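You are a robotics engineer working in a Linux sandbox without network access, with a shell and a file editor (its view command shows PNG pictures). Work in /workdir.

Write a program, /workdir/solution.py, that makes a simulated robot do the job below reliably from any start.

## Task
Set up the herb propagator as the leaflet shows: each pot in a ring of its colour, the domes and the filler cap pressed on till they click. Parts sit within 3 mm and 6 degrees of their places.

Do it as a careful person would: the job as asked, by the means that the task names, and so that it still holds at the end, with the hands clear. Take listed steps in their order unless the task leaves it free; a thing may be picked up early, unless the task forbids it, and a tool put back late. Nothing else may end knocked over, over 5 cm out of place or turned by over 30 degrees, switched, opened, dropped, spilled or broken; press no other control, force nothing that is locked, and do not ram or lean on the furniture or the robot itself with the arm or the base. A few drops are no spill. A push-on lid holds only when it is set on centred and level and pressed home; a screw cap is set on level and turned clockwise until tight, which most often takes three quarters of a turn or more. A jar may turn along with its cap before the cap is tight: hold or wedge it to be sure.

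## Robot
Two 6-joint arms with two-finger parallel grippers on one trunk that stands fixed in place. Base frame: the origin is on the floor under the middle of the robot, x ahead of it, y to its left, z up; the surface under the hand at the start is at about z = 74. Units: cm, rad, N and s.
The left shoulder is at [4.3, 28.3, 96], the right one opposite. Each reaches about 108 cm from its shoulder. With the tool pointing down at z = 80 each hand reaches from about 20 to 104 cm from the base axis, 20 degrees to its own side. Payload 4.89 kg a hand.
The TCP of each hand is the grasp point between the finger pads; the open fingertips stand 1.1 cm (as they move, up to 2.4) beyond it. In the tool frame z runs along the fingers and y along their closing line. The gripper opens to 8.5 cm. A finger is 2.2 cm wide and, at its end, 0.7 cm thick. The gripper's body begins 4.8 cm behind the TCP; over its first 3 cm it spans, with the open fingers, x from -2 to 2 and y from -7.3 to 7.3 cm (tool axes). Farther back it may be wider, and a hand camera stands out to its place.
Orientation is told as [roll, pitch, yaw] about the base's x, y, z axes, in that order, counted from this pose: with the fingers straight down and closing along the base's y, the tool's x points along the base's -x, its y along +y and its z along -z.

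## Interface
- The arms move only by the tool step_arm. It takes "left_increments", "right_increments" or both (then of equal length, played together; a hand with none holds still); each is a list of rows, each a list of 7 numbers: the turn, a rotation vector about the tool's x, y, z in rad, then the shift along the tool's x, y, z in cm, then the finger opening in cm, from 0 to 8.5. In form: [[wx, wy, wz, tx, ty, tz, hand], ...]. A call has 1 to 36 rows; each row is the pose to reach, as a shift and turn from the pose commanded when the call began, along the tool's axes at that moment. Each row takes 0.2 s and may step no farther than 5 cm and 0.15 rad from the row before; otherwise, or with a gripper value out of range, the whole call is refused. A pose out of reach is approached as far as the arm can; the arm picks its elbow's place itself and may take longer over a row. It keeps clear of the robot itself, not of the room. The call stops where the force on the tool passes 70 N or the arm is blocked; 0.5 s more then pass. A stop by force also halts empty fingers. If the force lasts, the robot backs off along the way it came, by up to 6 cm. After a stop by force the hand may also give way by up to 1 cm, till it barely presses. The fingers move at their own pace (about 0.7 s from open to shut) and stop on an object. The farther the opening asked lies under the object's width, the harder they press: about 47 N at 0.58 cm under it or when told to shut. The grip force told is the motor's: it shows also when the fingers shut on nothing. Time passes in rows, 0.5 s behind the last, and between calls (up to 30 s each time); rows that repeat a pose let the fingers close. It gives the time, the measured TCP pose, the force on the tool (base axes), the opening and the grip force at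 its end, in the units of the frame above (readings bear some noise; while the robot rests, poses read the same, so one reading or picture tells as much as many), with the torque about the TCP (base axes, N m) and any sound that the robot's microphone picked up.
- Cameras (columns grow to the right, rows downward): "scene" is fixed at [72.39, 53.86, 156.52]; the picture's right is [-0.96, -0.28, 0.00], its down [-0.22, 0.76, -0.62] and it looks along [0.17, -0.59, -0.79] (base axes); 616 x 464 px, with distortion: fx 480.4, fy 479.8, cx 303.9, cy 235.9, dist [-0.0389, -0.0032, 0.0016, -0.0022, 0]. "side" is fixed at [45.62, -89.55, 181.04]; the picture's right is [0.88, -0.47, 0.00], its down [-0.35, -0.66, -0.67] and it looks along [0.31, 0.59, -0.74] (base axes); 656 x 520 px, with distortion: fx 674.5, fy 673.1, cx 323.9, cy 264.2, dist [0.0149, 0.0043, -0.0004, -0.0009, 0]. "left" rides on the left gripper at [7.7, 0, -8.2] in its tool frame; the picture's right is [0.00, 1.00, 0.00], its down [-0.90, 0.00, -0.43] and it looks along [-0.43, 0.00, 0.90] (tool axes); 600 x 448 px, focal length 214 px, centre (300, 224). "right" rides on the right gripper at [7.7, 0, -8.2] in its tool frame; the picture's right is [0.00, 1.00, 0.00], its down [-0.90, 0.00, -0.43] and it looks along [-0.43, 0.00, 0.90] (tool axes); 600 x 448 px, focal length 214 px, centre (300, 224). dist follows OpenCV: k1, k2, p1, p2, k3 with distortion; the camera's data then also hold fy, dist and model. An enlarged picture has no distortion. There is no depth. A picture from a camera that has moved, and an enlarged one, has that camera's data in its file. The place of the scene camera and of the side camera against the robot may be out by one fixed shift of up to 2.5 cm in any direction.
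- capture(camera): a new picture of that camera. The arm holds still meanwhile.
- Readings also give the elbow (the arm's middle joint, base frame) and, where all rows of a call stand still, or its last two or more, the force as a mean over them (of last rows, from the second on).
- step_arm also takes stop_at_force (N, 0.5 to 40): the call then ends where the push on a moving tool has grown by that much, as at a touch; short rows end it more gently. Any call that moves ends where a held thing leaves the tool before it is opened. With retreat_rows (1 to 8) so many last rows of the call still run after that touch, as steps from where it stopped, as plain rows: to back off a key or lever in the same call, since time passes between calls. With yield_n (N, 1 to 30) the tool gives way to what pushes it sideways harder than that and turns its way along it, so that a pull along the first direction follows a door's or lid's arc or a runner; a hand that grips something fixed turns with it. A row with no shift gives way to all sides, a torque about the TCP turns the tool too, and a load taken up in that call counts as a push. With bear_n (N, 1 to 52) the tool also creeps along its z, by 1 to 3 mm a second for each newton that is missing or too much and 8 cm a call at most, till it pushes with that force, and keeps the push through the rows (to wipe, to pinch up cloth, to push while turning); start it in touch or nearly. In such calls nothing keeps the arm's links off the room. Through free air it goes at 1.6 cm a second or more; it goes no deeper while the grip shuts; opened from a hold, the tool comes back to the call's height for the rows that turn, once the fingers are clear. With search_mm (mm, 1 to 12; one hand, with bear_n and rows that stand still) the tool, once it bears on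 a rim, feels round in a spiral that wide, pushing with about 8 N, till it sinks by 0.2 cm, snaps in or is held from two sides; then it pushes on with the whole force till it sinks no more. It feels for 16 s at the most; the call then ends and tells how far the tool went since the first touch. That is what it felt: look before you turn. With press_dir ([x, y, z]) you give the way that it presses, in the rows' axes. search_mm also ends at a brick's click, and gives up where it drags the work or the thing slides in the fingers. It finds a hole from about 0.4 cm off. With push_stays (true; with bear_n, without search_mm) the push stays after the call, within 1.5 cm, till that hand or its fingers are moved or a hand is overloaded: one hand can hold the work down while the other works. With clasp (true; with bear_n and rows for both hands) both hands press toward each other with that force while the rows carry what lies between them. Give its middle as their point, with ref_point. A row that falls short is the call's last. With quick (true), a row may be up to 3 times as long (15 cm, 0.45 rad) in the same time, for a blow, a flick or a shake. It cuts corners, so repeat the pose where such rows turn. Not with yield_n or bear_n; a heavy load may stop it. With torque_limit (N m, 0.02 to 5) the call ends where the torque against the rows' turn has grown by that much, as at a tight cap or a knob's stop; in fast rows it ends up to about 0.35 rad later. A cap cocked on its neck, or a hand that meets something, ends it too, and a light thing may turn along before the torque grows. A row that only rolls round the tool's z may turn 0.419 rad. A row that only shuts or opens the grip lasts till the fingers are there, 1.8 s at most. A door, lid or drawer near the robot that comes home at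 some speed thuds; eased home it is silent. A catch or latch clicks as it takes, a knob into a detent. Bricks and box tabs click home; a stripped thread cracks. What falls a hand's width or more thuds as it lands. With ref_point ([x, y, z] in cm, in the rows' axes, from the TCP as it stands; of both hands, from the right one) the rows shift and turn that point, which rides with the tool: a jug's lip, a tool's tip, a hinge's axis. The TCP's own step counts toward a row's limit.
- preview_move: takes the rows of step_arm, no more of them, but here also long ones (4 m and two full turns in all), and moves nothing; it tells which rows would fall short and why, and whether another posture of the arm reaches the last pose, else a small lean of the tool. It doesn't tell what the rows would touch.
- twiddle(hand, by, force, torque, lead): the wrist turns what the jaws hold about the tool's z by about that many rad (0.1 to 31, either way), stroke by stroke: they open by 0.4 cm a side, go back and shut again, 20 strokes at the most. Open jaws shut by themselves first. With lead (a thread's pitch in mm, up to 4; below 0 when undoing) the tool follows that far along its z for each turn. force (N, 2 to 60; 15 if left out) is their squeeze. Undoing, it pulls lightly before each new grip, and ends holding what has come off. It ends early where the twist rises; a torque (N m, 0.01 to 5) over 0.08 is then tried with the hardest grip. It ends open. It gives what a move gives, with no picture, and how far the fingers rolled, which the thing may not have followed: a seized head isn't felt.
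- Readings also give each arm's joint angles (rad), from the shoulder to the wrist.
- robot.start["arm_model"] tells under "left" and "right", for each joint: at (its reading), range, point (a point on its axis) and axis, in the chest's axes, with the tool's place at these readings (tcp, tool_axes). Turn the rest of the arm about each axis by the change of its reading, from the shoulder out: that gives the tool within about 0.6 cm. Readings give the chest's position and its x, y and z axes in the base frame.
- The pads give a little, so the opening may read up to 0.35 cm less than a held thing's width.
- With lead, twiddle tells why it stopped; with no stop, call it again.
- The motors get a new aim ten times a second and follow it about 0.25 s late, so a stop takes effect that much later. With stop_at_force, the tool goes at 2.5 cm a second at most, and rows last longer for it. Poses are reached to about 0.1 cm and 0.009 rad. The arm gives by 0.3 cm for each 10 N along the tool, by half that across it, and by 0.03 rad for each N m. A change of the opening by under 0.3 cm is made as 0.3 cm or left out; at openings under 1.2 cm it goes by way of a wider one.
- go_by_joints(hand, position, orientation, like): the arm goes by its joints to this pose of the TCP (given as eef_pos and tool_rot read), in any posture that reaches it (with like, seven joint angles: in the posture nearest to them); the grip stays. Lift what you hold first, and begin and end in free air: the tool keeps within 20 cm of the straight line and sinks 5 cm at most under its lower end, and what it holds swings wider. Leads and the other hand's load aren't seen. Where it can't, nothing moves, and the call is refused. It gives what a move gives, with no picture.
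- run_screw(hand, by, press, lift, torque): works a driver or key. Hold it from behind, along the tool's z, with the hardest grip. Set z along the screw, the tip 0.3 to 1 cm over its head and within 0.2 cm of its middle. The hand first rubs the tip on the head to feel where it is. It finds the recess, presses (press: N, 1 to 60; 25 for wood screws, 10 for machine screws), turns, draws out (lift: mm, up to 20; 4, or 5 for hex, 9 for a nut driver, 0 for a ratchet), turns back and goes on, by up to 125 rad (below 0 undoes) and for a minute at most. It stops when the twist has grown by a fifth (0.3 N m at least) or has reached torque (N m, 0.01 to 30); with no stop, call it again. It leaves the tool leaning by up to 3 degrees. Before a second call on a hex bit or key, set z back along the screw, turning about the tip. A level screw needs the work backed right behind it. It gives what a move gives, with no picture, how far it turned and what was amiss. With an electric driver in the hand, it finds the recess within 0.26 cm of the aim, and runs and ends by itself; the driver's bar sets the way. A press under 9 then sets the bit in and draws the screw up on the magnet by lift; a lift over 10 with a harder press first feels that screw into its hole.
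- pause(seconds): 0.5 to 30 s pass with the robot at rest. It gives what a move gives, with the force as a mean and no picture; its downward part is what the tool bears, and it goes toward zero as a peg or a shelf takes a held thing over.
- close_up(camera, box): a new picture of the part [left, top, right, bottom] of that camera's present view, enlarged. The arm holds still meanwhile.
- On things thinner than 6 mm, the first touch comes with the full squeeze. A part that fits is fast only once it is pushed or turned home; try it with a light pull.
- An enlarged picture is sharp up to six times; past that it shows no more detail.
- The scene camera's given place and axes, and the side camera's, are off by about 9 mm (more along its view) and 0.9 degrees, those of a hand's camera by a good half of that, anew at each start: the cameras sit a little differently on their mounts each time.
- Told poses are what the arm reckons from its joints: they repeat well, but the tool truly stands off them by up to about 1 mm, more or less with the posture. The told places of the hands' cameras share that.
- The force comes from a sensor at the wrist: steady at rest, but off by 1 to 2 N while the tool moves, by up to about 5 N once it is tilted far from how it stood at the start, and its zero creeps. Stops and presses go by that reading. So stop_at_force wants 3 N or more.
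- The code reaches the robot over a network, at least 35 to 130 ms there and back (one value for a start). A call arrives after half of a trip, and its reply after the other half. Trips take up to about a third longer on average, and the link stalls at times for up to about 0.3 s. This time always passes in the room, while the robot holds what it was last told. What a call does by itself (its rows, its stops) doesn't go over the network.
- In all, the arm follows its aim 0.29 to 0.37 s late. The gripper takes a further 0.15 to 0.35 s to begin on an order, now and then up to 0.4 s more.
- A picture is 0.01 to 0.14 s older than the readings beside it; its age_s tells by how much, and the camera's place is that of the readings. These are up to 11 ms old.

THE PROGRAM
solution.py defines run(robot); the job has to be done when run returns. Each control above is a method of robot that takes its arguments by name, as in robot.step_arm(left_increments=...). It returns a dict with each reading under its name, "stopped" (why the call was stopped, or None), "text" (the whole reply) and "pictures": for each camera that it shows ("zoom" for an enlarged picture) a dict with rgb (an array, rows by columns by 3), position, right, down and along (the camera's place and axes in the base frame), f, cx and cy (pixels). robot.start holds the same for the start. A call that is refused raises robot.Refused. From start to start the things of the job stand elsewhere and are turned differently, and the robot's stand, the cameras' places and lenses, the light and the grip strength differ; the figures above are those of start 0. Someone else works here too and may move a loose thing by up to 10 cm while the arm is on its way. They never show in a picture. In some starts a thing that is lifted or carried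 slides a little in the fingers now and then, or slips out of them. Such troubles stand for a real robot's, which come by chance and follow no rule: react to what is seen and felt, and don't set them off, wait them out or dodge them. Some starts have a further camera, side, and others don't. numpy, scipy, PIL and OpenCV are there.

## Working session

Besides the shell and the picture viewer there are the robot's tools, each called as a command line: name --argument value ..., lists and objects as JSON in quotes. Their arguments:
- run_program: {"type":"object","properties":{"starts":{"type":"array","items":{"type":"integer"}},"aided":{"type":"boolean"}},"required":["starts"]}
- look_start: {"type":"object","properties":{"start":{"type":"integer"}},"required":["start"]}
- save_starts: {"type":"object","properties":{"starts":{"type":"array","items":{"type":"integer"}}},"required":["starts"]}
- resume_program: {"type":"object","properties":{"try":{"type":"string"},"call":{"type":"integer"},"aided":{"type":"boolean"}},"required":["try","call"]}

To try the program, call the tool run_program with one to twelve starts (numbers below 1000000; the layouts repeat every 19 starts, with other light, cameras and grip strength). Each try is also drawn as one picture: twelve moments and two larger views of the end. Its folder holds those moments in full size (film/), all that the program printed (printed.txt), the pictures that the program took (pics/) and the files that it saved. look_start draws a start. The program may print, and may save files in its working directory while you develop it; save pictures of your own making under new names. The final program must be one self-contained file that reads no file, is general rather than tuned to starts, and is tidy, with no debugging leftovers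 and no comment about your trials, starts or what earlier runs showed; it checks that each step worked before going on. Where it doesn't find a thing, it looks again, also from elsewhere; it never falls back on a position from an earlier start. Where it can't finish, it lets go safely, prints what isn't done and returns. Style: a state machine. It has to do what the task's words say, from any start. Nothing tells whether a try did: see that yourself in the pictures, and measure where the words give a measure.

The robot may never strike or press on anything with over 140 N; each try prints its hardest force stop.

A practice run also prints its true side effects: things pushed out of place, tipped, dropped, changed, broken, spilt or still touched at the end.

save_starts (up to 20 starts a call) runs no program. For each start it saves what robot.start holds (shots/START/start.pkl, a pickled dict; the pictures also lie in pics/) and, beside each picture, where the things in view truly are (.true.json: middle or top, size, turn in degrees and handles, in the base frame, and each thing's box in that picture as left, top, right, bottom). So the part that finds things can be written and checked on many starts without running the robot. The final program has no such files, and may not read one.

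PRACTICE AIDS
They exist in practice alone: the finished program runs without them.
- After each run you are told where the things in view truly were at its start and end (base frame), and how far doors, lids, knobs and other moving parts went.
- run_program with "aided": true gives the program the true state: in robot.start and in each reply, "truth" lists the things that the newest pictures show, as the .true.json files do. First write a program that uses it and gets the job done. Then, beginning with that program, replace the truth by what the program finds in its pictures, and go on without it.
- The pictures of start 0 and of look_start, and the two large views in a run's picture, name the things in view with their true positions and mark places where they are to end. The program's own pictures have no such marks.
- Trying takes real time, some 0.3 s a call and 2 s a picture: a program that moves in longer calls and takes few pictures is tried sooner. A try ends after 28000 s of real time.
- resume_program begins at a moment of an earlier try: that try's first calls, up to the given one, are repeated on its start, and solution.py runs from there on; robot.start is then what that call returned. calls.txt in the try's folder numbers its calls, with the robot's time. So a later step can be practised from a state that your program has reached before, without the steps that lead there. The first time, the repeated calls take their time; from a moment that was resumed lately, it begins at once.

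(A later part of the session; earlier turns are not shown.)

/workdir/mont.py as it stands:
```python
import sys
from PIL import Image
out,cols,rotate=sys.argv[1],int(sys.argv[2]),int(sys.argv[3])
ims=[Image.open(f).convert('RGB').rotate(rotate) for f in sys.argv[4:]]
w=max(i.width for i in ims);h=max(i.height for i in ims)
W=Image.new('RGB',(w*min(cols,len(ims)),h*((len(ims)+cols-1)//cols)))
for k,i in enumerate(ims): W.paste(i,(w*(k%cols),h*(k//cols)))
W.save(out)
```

View /workdir/v/a.png

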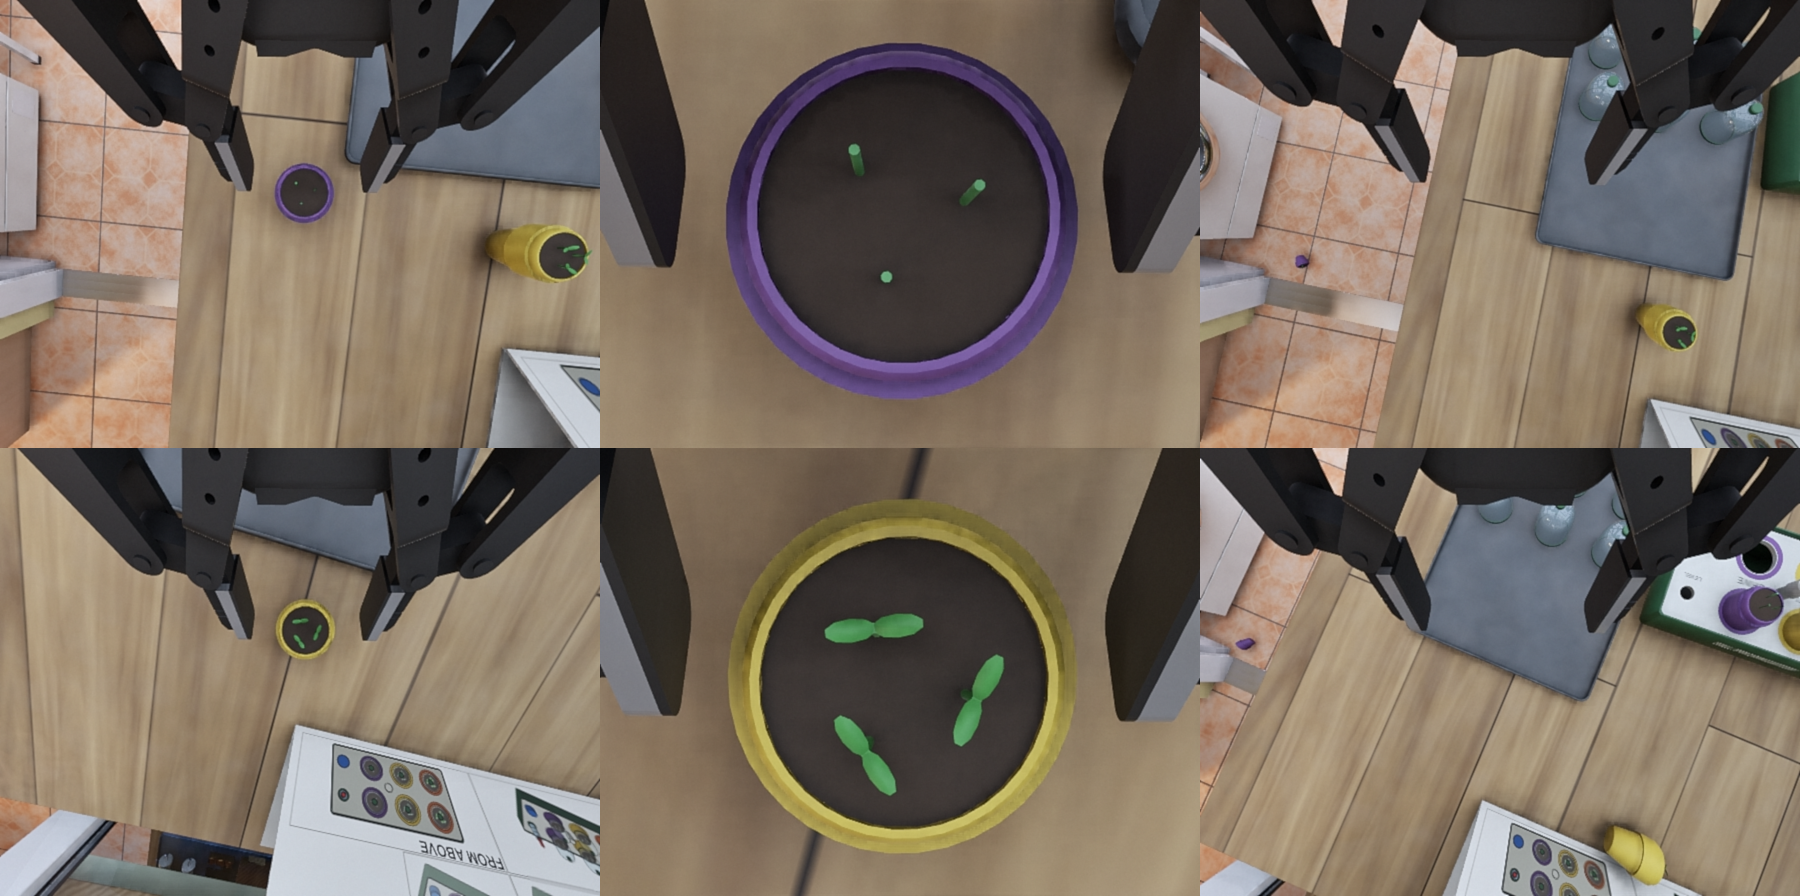

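View /workdir/v/b.png

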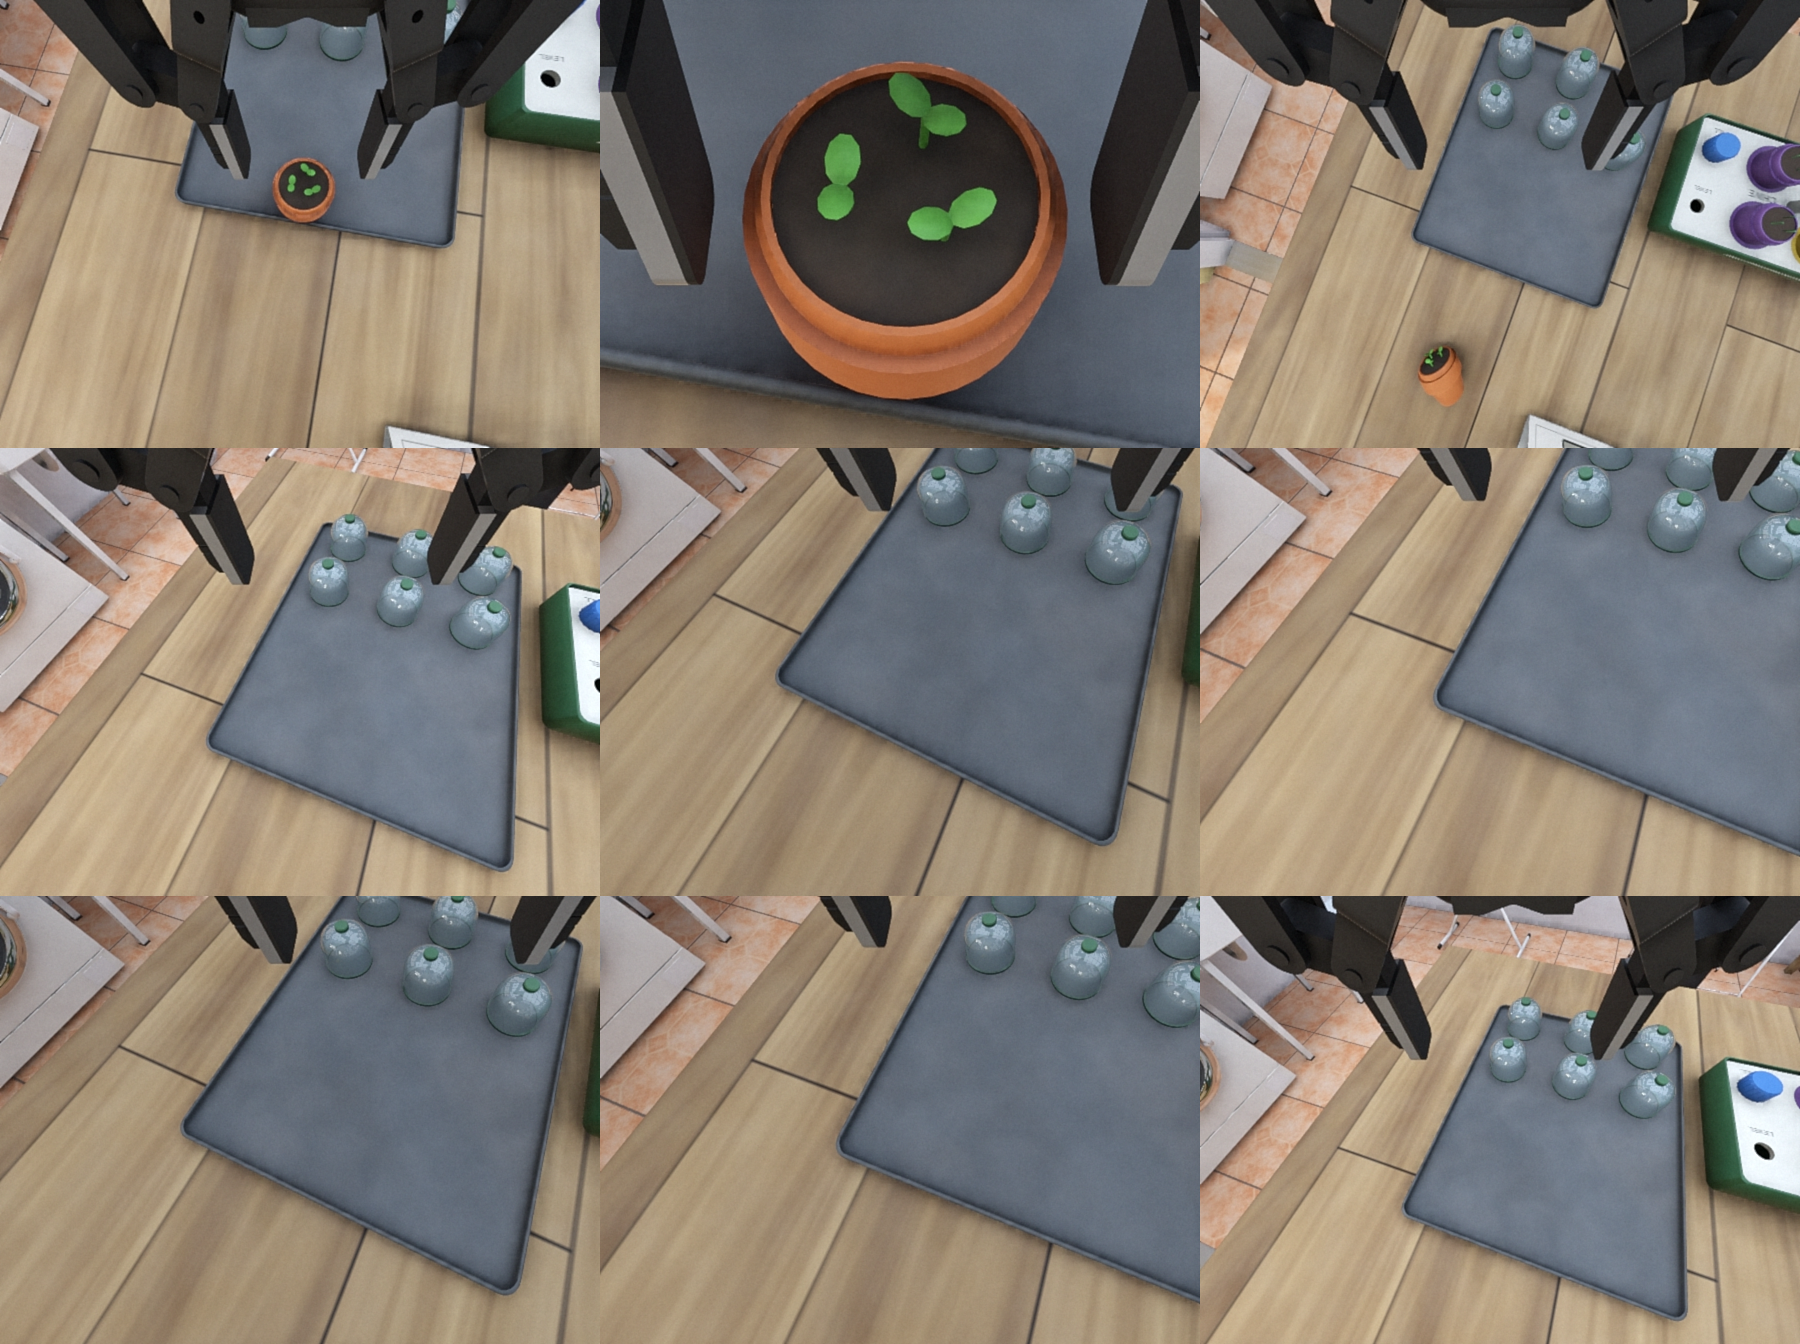

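```bash
cd /workdir
grep -n "Model(" -A4 src/a_vision.py | head -90; grep -n "^class Model" -A48 src/a_vision.py; cat exp.sh src/exp_lib.py; cat h9.py; cat build.sh
```

```text
297:    return Model("trough", [outline], walls, Marks(-1.5, 1.0, marks, np.radians(np.arange(-180, 0, 4))))
298-
299-
300-def deck_model():
301-    knob = cylinder(1.0, 0, 2.5, x=1.0)
--
308:    return Model("deck", outlines, [block(28.4, 14.4, -DECK_THICKNESS, 0), knob],
309-                 Marks(0, 2.3, marks, np.radians(np.arange(-180, 180, 4))),
310-                 band=(0.45, 2.4), width=2.0, depth=0.8, grip_x=1.0)
311-
312-
--
321:    return Model(colour + " pot", outlines, [body, collar, neck, cylinder(1.5, 5.4, 6.6)], marks,
322-                 band=(3.25, 4.8), width=4.8, squeeze=0.3, depth=3.0, waist=3.9)
323-
324-
325-def dome_model():
--
331:    return Model("dome", outlines, [cylinder(2.45, 0, 3.0), top, knob], spot("green", 4.7, 0.62),
332-                 band=(0.65, 2.7), width=4.85, squeeze=0.4, depth=0.6, waist=1.5, clicks=True, shy=0.7)
333-
334-
335-def cap_model():
--
341:    return Model("filler cap", outlines, [plug, head], spot("blue", 2.0, 1.5),
342-                 band=(1.1, 2.35), width=3.2, depth=0.8, waist=1.3, clicks=True)
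343-
344-
345-def tube_model():
--
351:    return Model("gauge tube", outlines, [lower, flange, upper], marks,
352-                 band=(5.4, 7.5), width=1.65, depth=3.2, waist=1.6)
353-
354-
355-def float_model():
--
359:    return Model("float", outlines, [shaft, tip], spot("red", 9.0, 0.5),
360-                 band=(8.1, 9.75), width=1.0, depth=7.8, waist=4.5)
361-
362-
363-TROUGH, DECK, DOME = trough_model(), deck_model(), dome_model()
237:class Model:
238-    """A kind of part, with its z along its axis.
239-
240-    band is the stretch of the axis that the pads may hold, width the part's width there and
241-    squeeze how much narrower the fingers are told to go; a fallen part is taken by its waist.
242-    In its place it reaches down by depth into what takes it; it is lowered till it touches or
243-    is only shy above home.
244-    """
245-    name: str
246-    outlines: list
247-    solids: list
248-    marks: Marks
249-    band: tuple = (0.0, 0.0)
250-    width: float = 0.0
251-    squeeze: float = 1.0
252-    depth: float = 0.0
253-    waist: float = None
254-    grip_x: float = 0.0
255-    clicks: bool = False
256-    shy: float = -0.8
257-
258-    @property
259-    def points(self):
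260-        return self.surface(3.0)
261-
262-    @property
263-    def colour(self):
264-        return self.outlines[0].inside
265-
266-    @property
267-    def height(self):
268-        return self.points[:, 2].max()
269-
270-    @property
271-    def edges(self):
272-        return np.vstack([outline.points for outline in self.outlines])
273-
274-    def surface(self, spacing):
275-        return np.vstack([solid.surface(spacing) for solid in self.solids])
276-
277-    def placed(self, pose):
278-        return [solid.placed(pose) for solid in self.solids]
279-
280-    def middle(self, pose):
281-        return pose.point([0, 0, self.height / 2])
282-
283-
284-RINGS = [(colour, x, y) for colour, x in (("orange", -10.4), ("yellow", -2.8), ("purple", 4.8)) for y in (3.6, -3.6)]
285-FILL, LEVEL = (11.8, -3.6), (11.8, 3.6)
#!/bin/sh
cd /workdir; cat src/a_vision.py src/b_arm.py src/exp_lib.py $1 > solution.py; python -m py_compile solution.py

np.set_printoptions(precision=2, suppress=True, linewidth=200)
def mk(robot, side):
    a = Arm.__new__(Arm); a.robot, a.side = robot, side; a.base = np.array([6., 42 if side == "left" else -42, 96]); a.sign = np.sign(a.base[1])
    a.camera = Camera(); a.reading = robot.start; a.opening = a.gap; a.clicked = False; a.focal, a.picture_size = 214., np.array([600, 448])
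    return a
def watch(robot, tag="", cam="right"):
    o = robot.capture(camera=cam); T = o["truth"]
    s = " ".join("%s%s/%d" % (t["name"][0], t["centre"][2], t["tilt"]) for t in T if (t["name"].endswith("pot") or "dome" in t["name"]) and t["centre"][1] > -20)
    print(tag, s, [(t["centre"], t["tilt"]) for t in T if "deck" in t["name"]])
def say(a, tag=""):
    print(tag, "t%.1f" % a.reading["time"], a.pose.at, "F", a.force, a.gap, a.reading[a.side + "_grip_force"], "CLICK" * a.clicked, (a.reading["stopped"] or "")[:30])
def shake(robot, cam="right"):
    T = robot.capture(camera=cam)["truth"]
    P = [t for t in T if t["name"].endswith("pot") and t["centre"][1] > -20]
    return "dz%.1f tilt%d yaws %s" % (max(t["centre"][2] for t in P) - 77.5, max(t["tilt"] for t in P), [int(t["yaw"]) for t in P]), max(t["tilt"] for t in P) > 0
# h9.py N : offline rake planning for a standing pot at growing distances
exec(open('g8.py').read().split("if __name__")[0])
for n in map(int,sys.argv[1:]):
  for y in (-5,-20,-45):
    o=''
    for R in (109,110.8,112,113,114):
        j=world(n); j.arms[1].camera.calibrated=True; t=time.time(); j.seats[0].filled=j.seats[0].pose
        j.loose=[p for p in j.loose if p.model in (DOME,TUBE,FLOAT)]
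        b=j.arms[1].base; j.part=Part(POTS['orange'],place(b[0]+np.sqrt(R*R-(y-b[1])**2),y,74)); j.loose.append(j.part); far=j.part
        s=j.fetch_rake().__name__
        if s=='approach':
            P=j.base@j.seat.pose; inw=unit((b-far.middle)*[1,1,0]); a=np.arctan2(np.cross(inw,P.axes[:,0])[2],inw@P.axes[:,0])
            T=P@j.grip.spin@j.grip.tool
            o+=' | R%.0f a%.2f c%.1f p%.1f sl%.0f %.0fs'%(R,a,j.grip.cost,np.arcsin(-j.grip.tool.axes[2,0]),180-np.degrees(T.lean),time.time()-t)
        else: o+=' | R%.0f none %.0fs'%(R,time.time()-t)
    print(n,y,[p.pose.at[:2].round() for p in j.loose if p.model is FLOAT],o,flush=True)
#!/bin/sh
# build.sh [dev [drop probability]]
cd /workdir; cat src/a_vision.py src/b_arm.py src/c_job.py > solution.py
[ "$1" = dev ] && sed "s/DROPS/${2:-0}/; s/MOVES/${3:-0}/" src/dev.py >> solution.py
python -m py_compile solution.py; wc -l solution.py
```

```bash
cd /workdir && P=runs/035_start82/pics; python mont.py v/b.png 3 180 $P/214_zoom.png $P/219_zoom.png $P/246_zoom.png $P/282_zoom.png $P/316_zoom.png $P/351_zoom.png; cat h7.py; cat off.py
```

```text
# h7.py RUN.. [model substring]: replay the examine searches with the present code
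exec(open('/workdir/off.py').read())
import ast
key=next((a for a in sys.argv[1:] if '_' not in a),'')
for r in [a for a in sys.argv[1:] if '_' in a]:
    L=open(rundir(r)+'/log.txt').read().split('\n== '); F=fits(r); seen=[]
    for b in L:
        if not b.startswith('examine'): continue
        m=re.search(r'clues (\[.*\])',b); name,spot=ast.literal_eval(m.group(1))[0]; spot=np.array(spot)
        ks=[int(k) for k,n in re.findall(r'fit(\d+) ([a-z ]+) p\d+',b) if n==name]
        if not ks or name=='deck' or key not in name: continue
        if any(n==name and flat_distance(s,spot)<1.0 for n,s in seen): continue
        seen.append((name,spot))
        c=case(r,ks[0]); model=c['model']; pics=c['pictures']; scr=c['screens']
        known=[s for s in scr if not (abs(s.half[0]-14.2)<.01 or (s.is_round and abs(s.half[0]-1.0)<.01))]
        t=time.time()
        g=any_way_up(model,spot,pics,known,74.0)[:60]
        rough=best_first(fit(model,x,pics,ANY_WAY,1.5,scr) for x in g)
        b=best_first(fit(model,f.pose,pics,ANY_WAY,1.0,scr) for f in rough[:8])[0]
        old=max(F[k]['score'] for k in ks); T=F[ks[0]]['truth'] or []
        T=[x for x in T if name.split()[0] in x['name']]; mid=model.middle(b.pose)
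        x=min(T,key=lambda x:flat_distance(np.array(x['centre']),spot)) if T else None
        print(r,ks[0],name,spot[:2],'old %.2f new %.2f'%(old,b.score),mid.round(1),'lean %.0f'%np.degrees(b.pose.lean),'| truth',x and (x['centre'],x['tilt']),'%.0fs'%(time.time()-t),flush=True)
exec(open('/workdir/src/a_vision.py').read()+open('/workdir/src/b_arm.py').read()+open('/workdir/src/c_job.py').read())
import pickle,glob,time,json,sys,os
def tool_angles(axes): return Rotation.from_matrix(axes @ TOOL_DOWN).as_euler("xyz")
np.set_printoptions(precision=3,suppress=True,linewidth=190)
MODELS={m.name:m for m in [TROUGH,DECK,DOME,CAP,TUBE,FLOAT,*POTS.values()]}
def lp(f,cam,h):
    d=pickle.load(open(f,'rb')); return Picture(d,cam,d['read'][h+'_finger_gap'])
def rundir(r): return glob.glob(f'/workdir/runs/{int(str(r).split("_")[0]):03d}_start{str(r).split("_")[1]}')[0]
def picfiles(r): return [f for f in sorted(glob.glob(rundir(r)+'/pics/*.png'),key=lambda f:int(os.path.basename(f).split('_')[0])) if not os.path.basename(f).startswith('000')]
def shot(r,i):
    f=picfiles(r)[i]; d=json.load(open(f[:-4]+'.json')); d['rgb']=cv2.imread(f)[...,::-1].copy(); return d
_F={}
def fits(r):
    if r not in _F: _F[r]=pickle.load(open(rundir(r)+'/fits.pkl','rb'))
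    return _F[r]
def case(r,k):
    f=fits(r)[k]; c=Camera(Pose(*f['mount']),f['gain']); ps=[Picture(shot(r,int(i[1:])),c,g) for i,g in f['pics']]
    return dict(model=MODELS[f['model']],guess=Pose(*f['guess']),pictures=ps,slack=f['slack'],reach=f['reach'],screens=[Solid(Pose(a,b),h,o) for a,b,h,o in f['screens']],frame=f['frame'],camera=c if f['cal'] else None,**f.get('kw',{}))
def draw(pic,items,screens=(),reach=.15,crop=None):
    im=np.clip(pic.pixels*pic.camera.gain*255,0,255).astype(np.uint8).copy()
    for m,pose in items:
        e=observe(pic,m,pose,reach,screens); uv=pic.project(pose.point(e.points))[0]
        for p,q,w in zip(uv,e.found,e.weights):
            cv2.circle(im,tuple(np.round(p*8).astype(int).tolist()),9,(0,255,255) if w>.3 else (255,0,0),-1,cv2.LINE_AA,3)
            if w>.3 and np.linalg.norm(p-q)>1.2: cv2.circle(im,tuple(np.round(q*8).astype(int).tolist()),8,(255,0,255),-1,cv2.LINE_AA,3)
    return im
def mont(ims,cols,out='/workdir/v/a.png'):
    ims=list(ims)+[np.zeros_like(ims[0])]*(-len(ims)%cols)
    cv2.imwrite(out,np.vstack([np.hstack(ims[i:i+cols]) for i in range(0,len(ims),cols)])[...,::-1])
```

View /workdir/v/b.png

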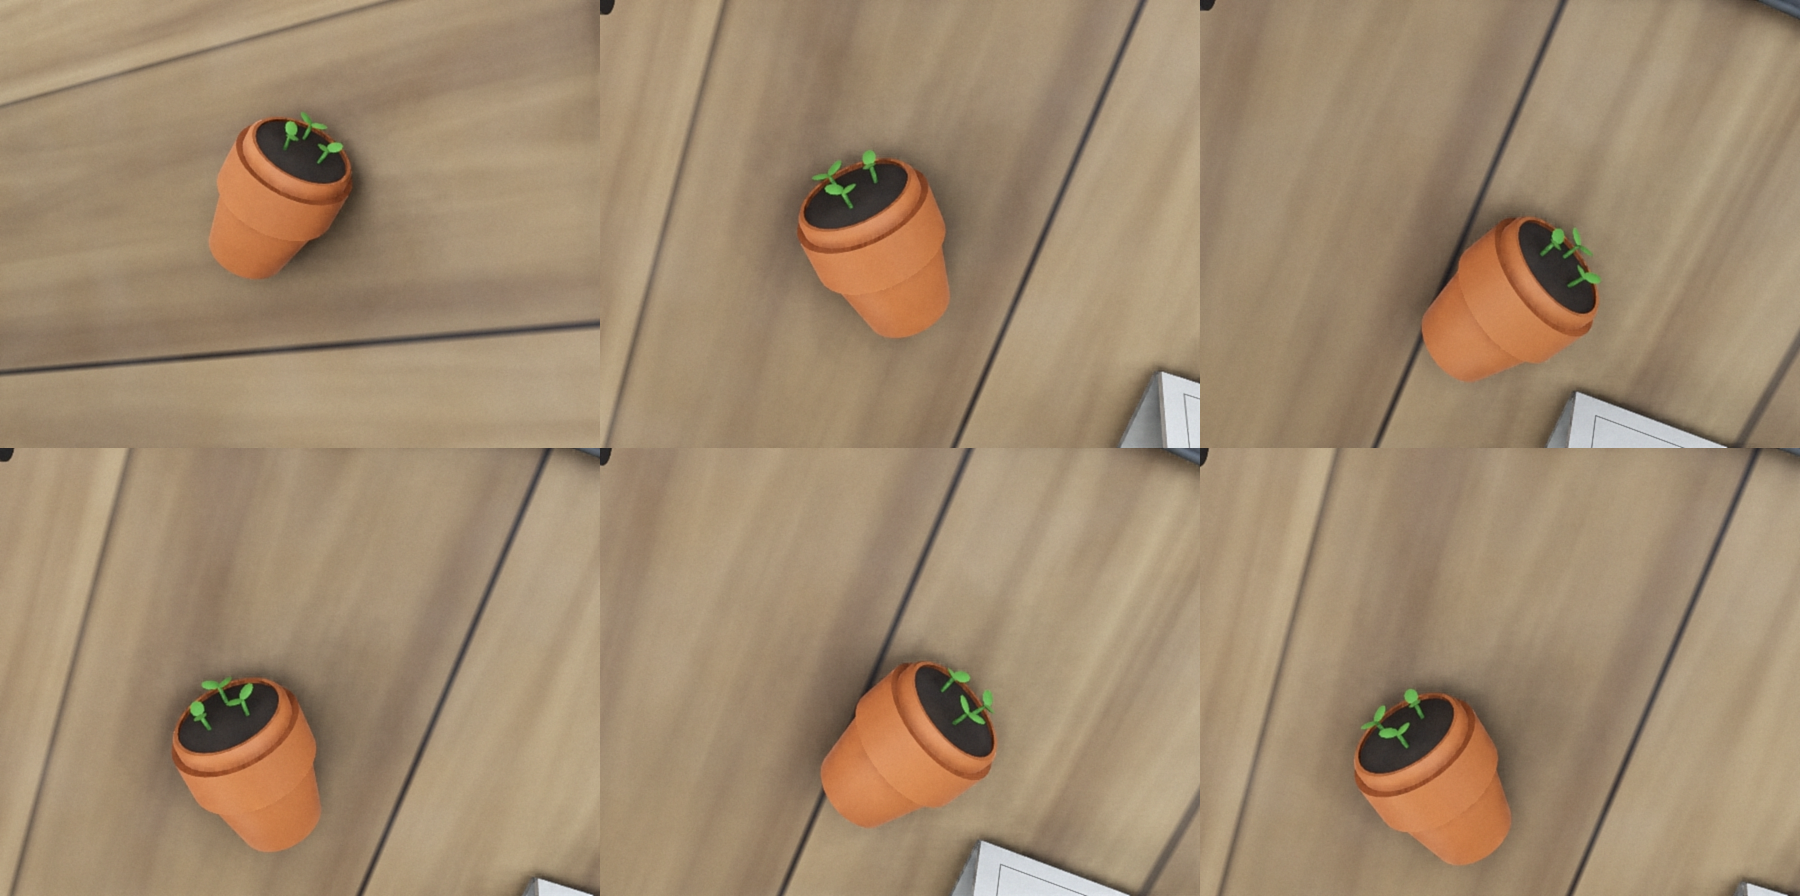

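```bash
cd /workdir && sed -n 312,372p src/a_vision.py; sed -n 1,125p src/a_vision.py; cat g8.py | head -40
```

```text
def pot_model(colour):
    body, collar, neck = cylinder(1.9, 0, 3.0), cylinder(2.4, 3.0, 4.8), cylinder(2.1, 4.8, 5.4)
    outlines = [Outline(lathe((1.55, 0.0), (2.1, 3.0)), colour, apart=(collar,)),
                Outline(lathe((2.4, 3.0), (2.39, 4.76)), colour, apart=(body, neck), worth=0.5),
                Outline(lathe((2.15, 5.0), (2.0, 5.4)), colour, apart=(collar,)),
                Outline(lathe((1.9, 5.39)), "soil", colour, (), ABOVE, NEAR),
                Outline(lathe((1.9, 5.26)), "soil", colour, (), ABOVE, FAR)]
    marks = Marks(5.2, 0.25, ring_of(colour, 1.2, 2.15) + ring_of("soil", 1, 1.3) + ring_of(colour, -0.5, 4.0))
    return Model(colour + " pot", outlines, [body, collar, neck, cylinder(1.5, 5.4, 6.6)], marks,
                 band=(3.25, 4.8), width=4.8, squeeze=0.3, depth=3.0, waist=3.9)


def dome_model():
    wall, top, knob = cylinder(2.4, 0.3, 3.0), cylinder(1.8, 3.0, 4.2), cylinder(0.62, 4.2, 4.8)
    rim = lathe((2.39, 0.0), (2.39, 0.27))
    outlines = [Outline(lathe((0.64, 4.4), (0.64, 4.75), (0.6, 4.8)), "green", facing=ABOVE),
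                Outline(rim, "green", None, (wall, top), HIGH, count=72, worth=0.15),
                Outline(rim, "any green", facing=LOW, count=72)]
    return Model("dome", outlines, [cylinder(2.45, 0, 3.0), top, knob], spot("green", 4.7, 0.62),
                 band=(0.65, 2.7), width=4.85, squeeze=0.4, depth=0.6, waist=1.5, clicks=True, shy=0.7)


def cap_model():
    plug, head = cylinder(1.17, 0, 0.8), cylinder(1.6, 0.8, 2.4)
    outlines = [Outline(lathe((1.59, 0.8), (1.59, 2.1), (1.4, 2.4)), "blue", None, (plug,), (-0.6, 1), count=72),
                Outline(lathe((1.17, 0.0), (1.17, 0.8)), "blue", apart=(head,)),
                Outline(lathe((1.57, 0.8)), "blue", None, (plug,), (-1, -0.6)),
                Outline(lathe((1.15, 0.0)), "blue", "blue", facing=(-1, -0.6))]
    return Model("filler cap", outlines, [plug, head], spot("blue", 2.0, 1.5),
                 band=(1.1, 2.35), width=3.2, depth=0.8, waist=1.3, clicks=True)


def tube_model():
    lower, flange, upper = cylinder(0.83, 0, 3.2), cylinder(1.25, 3.2, 3.65), cylinder(0.83, 3.65, 7.6)
    outlines = [Outline(lathe((1.25, 3.2), (1.25, 3.7)), "green", apart=(upper,)),
                Outline(lathe((0.85, 3.65), (0.85, 7.6)), "glass", apart=(flange,)),
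                Outline(lathe((0.85, 0.0), (0.85, 3.2)), "glass", apart=(flange, upper))]
    marks = Marks(3.5, 0.25, ring_of("green", 1.4, 1.05) + ring_of("green", -1, 2.6))
    return Model("gauge tube", outlines, [lower, flange, upper], marks,
                 band=(5.4, 7.5), width=1.65, depth=3.2, waist=1.6)


def float_model():
    shaft, tip = cylinder(0.5, 0, 7.9), cylinder(0.5, 7.9, 9.9)
    outlines = [Outline(lathe((0.48, 7.9), (0.48, 9.7), (0.36, 9.9)), "red"),
                Outline(lathe((0.48, 0.0), (0.48, 7.9)), "grey", apart=(tip,), count=72)]
    return Model("float", outlines, [shaft, tip], spot("red", 9.0, 0.5),
                 band=(8.1, 9.75), width=1.0, depth=7.8, waist=4.5)


TROUGH, DECK, DOME = trough_model(), deck_model(), dome_model()
CAP, TUBE, FLOAT = cap_model(), tube_model(), float_model()
POTS = {colour: pot_model(colour) for colour in ("orange", "yellow", "purple")}
HOLDER = cylinder(1.3, 0, 2.0)


# ---------------------------------------------------------------- pictures

HUES = {"orange": (21, 14, 0.42), "yellow": (53, 11, 0.42), "purple": (272, 28, 0.25), "blue": (214, 16, 0.5),
        "green": (145, 27, 0.24), "any green": (124, 44, 0.22), "red": (357, 13, 0.48), "glass": (205, 28, 0.12)}
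"""Set up the herb propagator in the leaflet's order.

Deck into the trough, filler cap, six pots, six domes, gauge tube, float. The hand cameras
are calibrated on the deck's rings, and every part is found by fitting its outlines to
pictures: where it stands, how it sits in the fingers, and where it has ended up.
Units are cm, rad and N.
"""
import re
from dataclasses import dataclass, field
from functools import lru_cache

import cv2
import numpy as np
from scipy import ndimage
from scipy.spatial.transform import Rotation

UP = np.array([0.0, 0.0, 1.0])
TOOL_DOWN = np.diag([-1.0, 1.0, -1.0])
TABLE_ABOUT = 74.0
TRAY_HEIGHT = 0.4


# ---------------------------------------------------------------- geometry

def unit(vector):
    return vector / np.linalg.norm(vector, axis=-1, keepdims=True)


def flat_distance(a, b):
    return np.linalg.norm((a - b)[..., :2], axis=-1)


def wrap(angle):
    return (angle + np.pi) % (2 * np.pi) - np.pi


def ramp(value, zero, one):
    return np.clip((value - zero) / (one - zero), 0, 1)


def turn(vector):
    return Rotation.from_rotvec(vector).as_matrix()


def turn_vector(matrix):
    return Rotation.from_matrix(matrix).as_rotvec()


def tool_axes(roll_pitch_yaw):
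    return Rotation.from_euler("xyz", roll_pitch_yaw).as_matrix() @ TOOL_DOWN


def tilted_axes(about_x, about_y, spin):
    return turn([about_x, about_y, 0]) @ turn(spin * UP) @ TOOL_DOWN


@dataclass
class Pose:
    at: np.ndarray
    axes: np.ndarray = field(default_factory=lambda: np.eye(3))

    def __matmul__(self, other):
        return Pose(self.point(other.at), self.axes @ other.axes)

    def point(self, local):
        return np.asarray(local, float) @ self.axes.T + self.at

    def local(self, point):
        return (point - self.at) @ self.axes

    def inverse(self):
        return Pose(-self.at @ self.axes, self.axes.T)

    def shifted(self, shift):
        return Pose(self.at + shift, self.axes)

    @property
    def axis(self):
        return self.axes[:, 2]

    @property
    def lean(self):
        return np.arccos(np.clip(self.axes[2, 2], -1, 1))

    @property
    def yaw(self):
        return np.arctan2(self.axes[1, 0], self.axes[0, 0])


def place(x, y, z, yaw=0.0):
    return Pose(np.array([x, y, z], float), turn(yaw * UP))


@dataclass
class Solid:
    """A box, or a cylinder along its z, about the middle of its pose."""
    pose: Pose
    half: np.ndarray
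    is_round: bool = False

    def placed(self, pose):
        return Solid(pose @ self.pose, self.half, self.is_round)

    @property
    def top(self):
        return self.pose.at[2] + np.abs(self.pose.axes[2]) @ self.half

    def distance(self, points):
        p = self.pose.local(points)
        if self.is_round:
            over = np.stack([np.hypot(p[..., 0], p[..., 1]), np.abs(p[..., 2])], -1) - self.half[1:]
        else:
            over = np.abs(p) - self.half
        return np.linalg.norm(np.maximum(over, 0), axis=-1) + np.minimum(over.max(-1), 0)

    def crossed(self, eye, points, margin=0.0, beyond=False):
        """Which sight lines pass through the solid before (or also beyond) their points."""
        start, way, half = self.pose.local(eye), (points - eye) @ self.pose.axes + 1e-9, self.half + margin
        low, high = (-half - start) / way, (half - start) / way
        near, far = np.minimum(low, high).max(1), np.maximum(low, high).min(1)
        if self.is_round:
            square = (way[:, :2] ** 2).sum(1)
            middle = -(way[:, :2] @ start[:2]) / square
            spread = np.sqrt(np.maximum(middle ** 2 - (start[:2] @ start[:2] - half[0] ** 2) / square, 0))
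            near, far = np.maximum(near, middle - spread), np.minimum(far, middle + spread)
exec(open('src/a_vision.py').read()+open('src/b_arm.py').read()+open('src/c_job.py').read())
import pickle,glob,json,time,sys
np.set_printoptions(precision=2,suppress=True,linewidth=190)
class Rb: pass
def tool_angles(axes): return Rotation.from_matrix(axes @ TOOL_DOWN).as_euler("xyz")
def world(n):
    r=Rb(); r.start=pickle.load(open(f'shots/{n}/start.pkl','rb')); j=Job(r); T={}
    for f in glob.glob(f'shots/{n}/pics/*.true.json'):
        for t in json.load(open(f))['things']: T[t['name'],tuple(t['centre'])]=t
    for t in T.values():
        nm=t['name']; x,y,_=t['centre']; z=t['foot_top_z'][0]; yaw=np.radians(t['yaw'])
        if 'trough' in nm: j.base=place(x,y,z+3.8,yaw)
        elif 'deck' in nm: j.loose.append(Part(DECK,place(x,y,z+.4,yaw)))
        else: j.loose.append(Part(POTS[nm.split()[0]] if nm.endswith('pot') else DOME if 'dome' in nm else CAP if 'cap' in nm else TUBE if 'tube' in nm else FLOAT,place(x,y,z)))
    d=[p.pose.at for p in j.loose if p.model is DOME]
    if len(d)==5:
        d=np.array(d); d=d[np.lexsort((d[:,1],d[:,0]>d[:,0].mean()))]; j.loose.append(Part(DOME,Pose(d[2]+d[0]-d[3])))
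    j.arms[0].camera.calibrated=True; j.searches=1
    return j
def room(j,arm,pose,model,obs):
    pts=pose.point(hand_points(model.width,model.width+FINGER_PLAY)); J=arm.posture(pose).joints
    return min([9]+[s.distance(pts).min() for s in obs]),min([9]+[s.distance(J).min()-WRIST_RADIUS for s in obs])
if __name__=='__main__':
  for n in map(int,sys.argv[1:]):
    j=world(n); print('==',n,j.base.at)
    while True:
        t=time.time(); j.rounds=0; s=j.choose(); s=(s() if s.__name__=='pick' else s).__name__
        if s=='calibrate_other': j.arms[1].camera.calibrated=True; continue
        if s!='approach': print(s); break
        g=j.grip; a=g.arm; pk=j.part.pose@g.tool; pt=j.base@j.seat.target@g.spin@g.tool; m=j.part.model
        print(f'{m.name:11s}{j.seat.where[-18:]:19s}{a.side[0]} {j.part.pose.at[:2]} cost {g.cost:.2f} pitch {tool_angles(pk.axes)[1]:.1f} rolls {a.posture(pk).roll:.2f} {a.posture(pt).roll:.2f} str {a.posture(pk).stretch:.1f} {a.posture(pt).stretch:.1f}',np.array(room(j,a,pk,m,j.obstacles(j.part,j.seats[0]))),np.array(room(j,a,pt,m,j.obstacles(j.part,j.seat.under,j.seats[0])+[DECK.solids[1].placed(j.base)]*(m is not DECK))),f'{time.time()-t:.1f}s')
        j.loose.remove(j.part); j.seat.filled=j.seat.target; j.seat.clicked=True; j.arm=a
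        a.reading={**a.reading,a.side+'_eef_pos':pt.at,a.side+'_tool_rot':tool_angles(pt.axes)}
```

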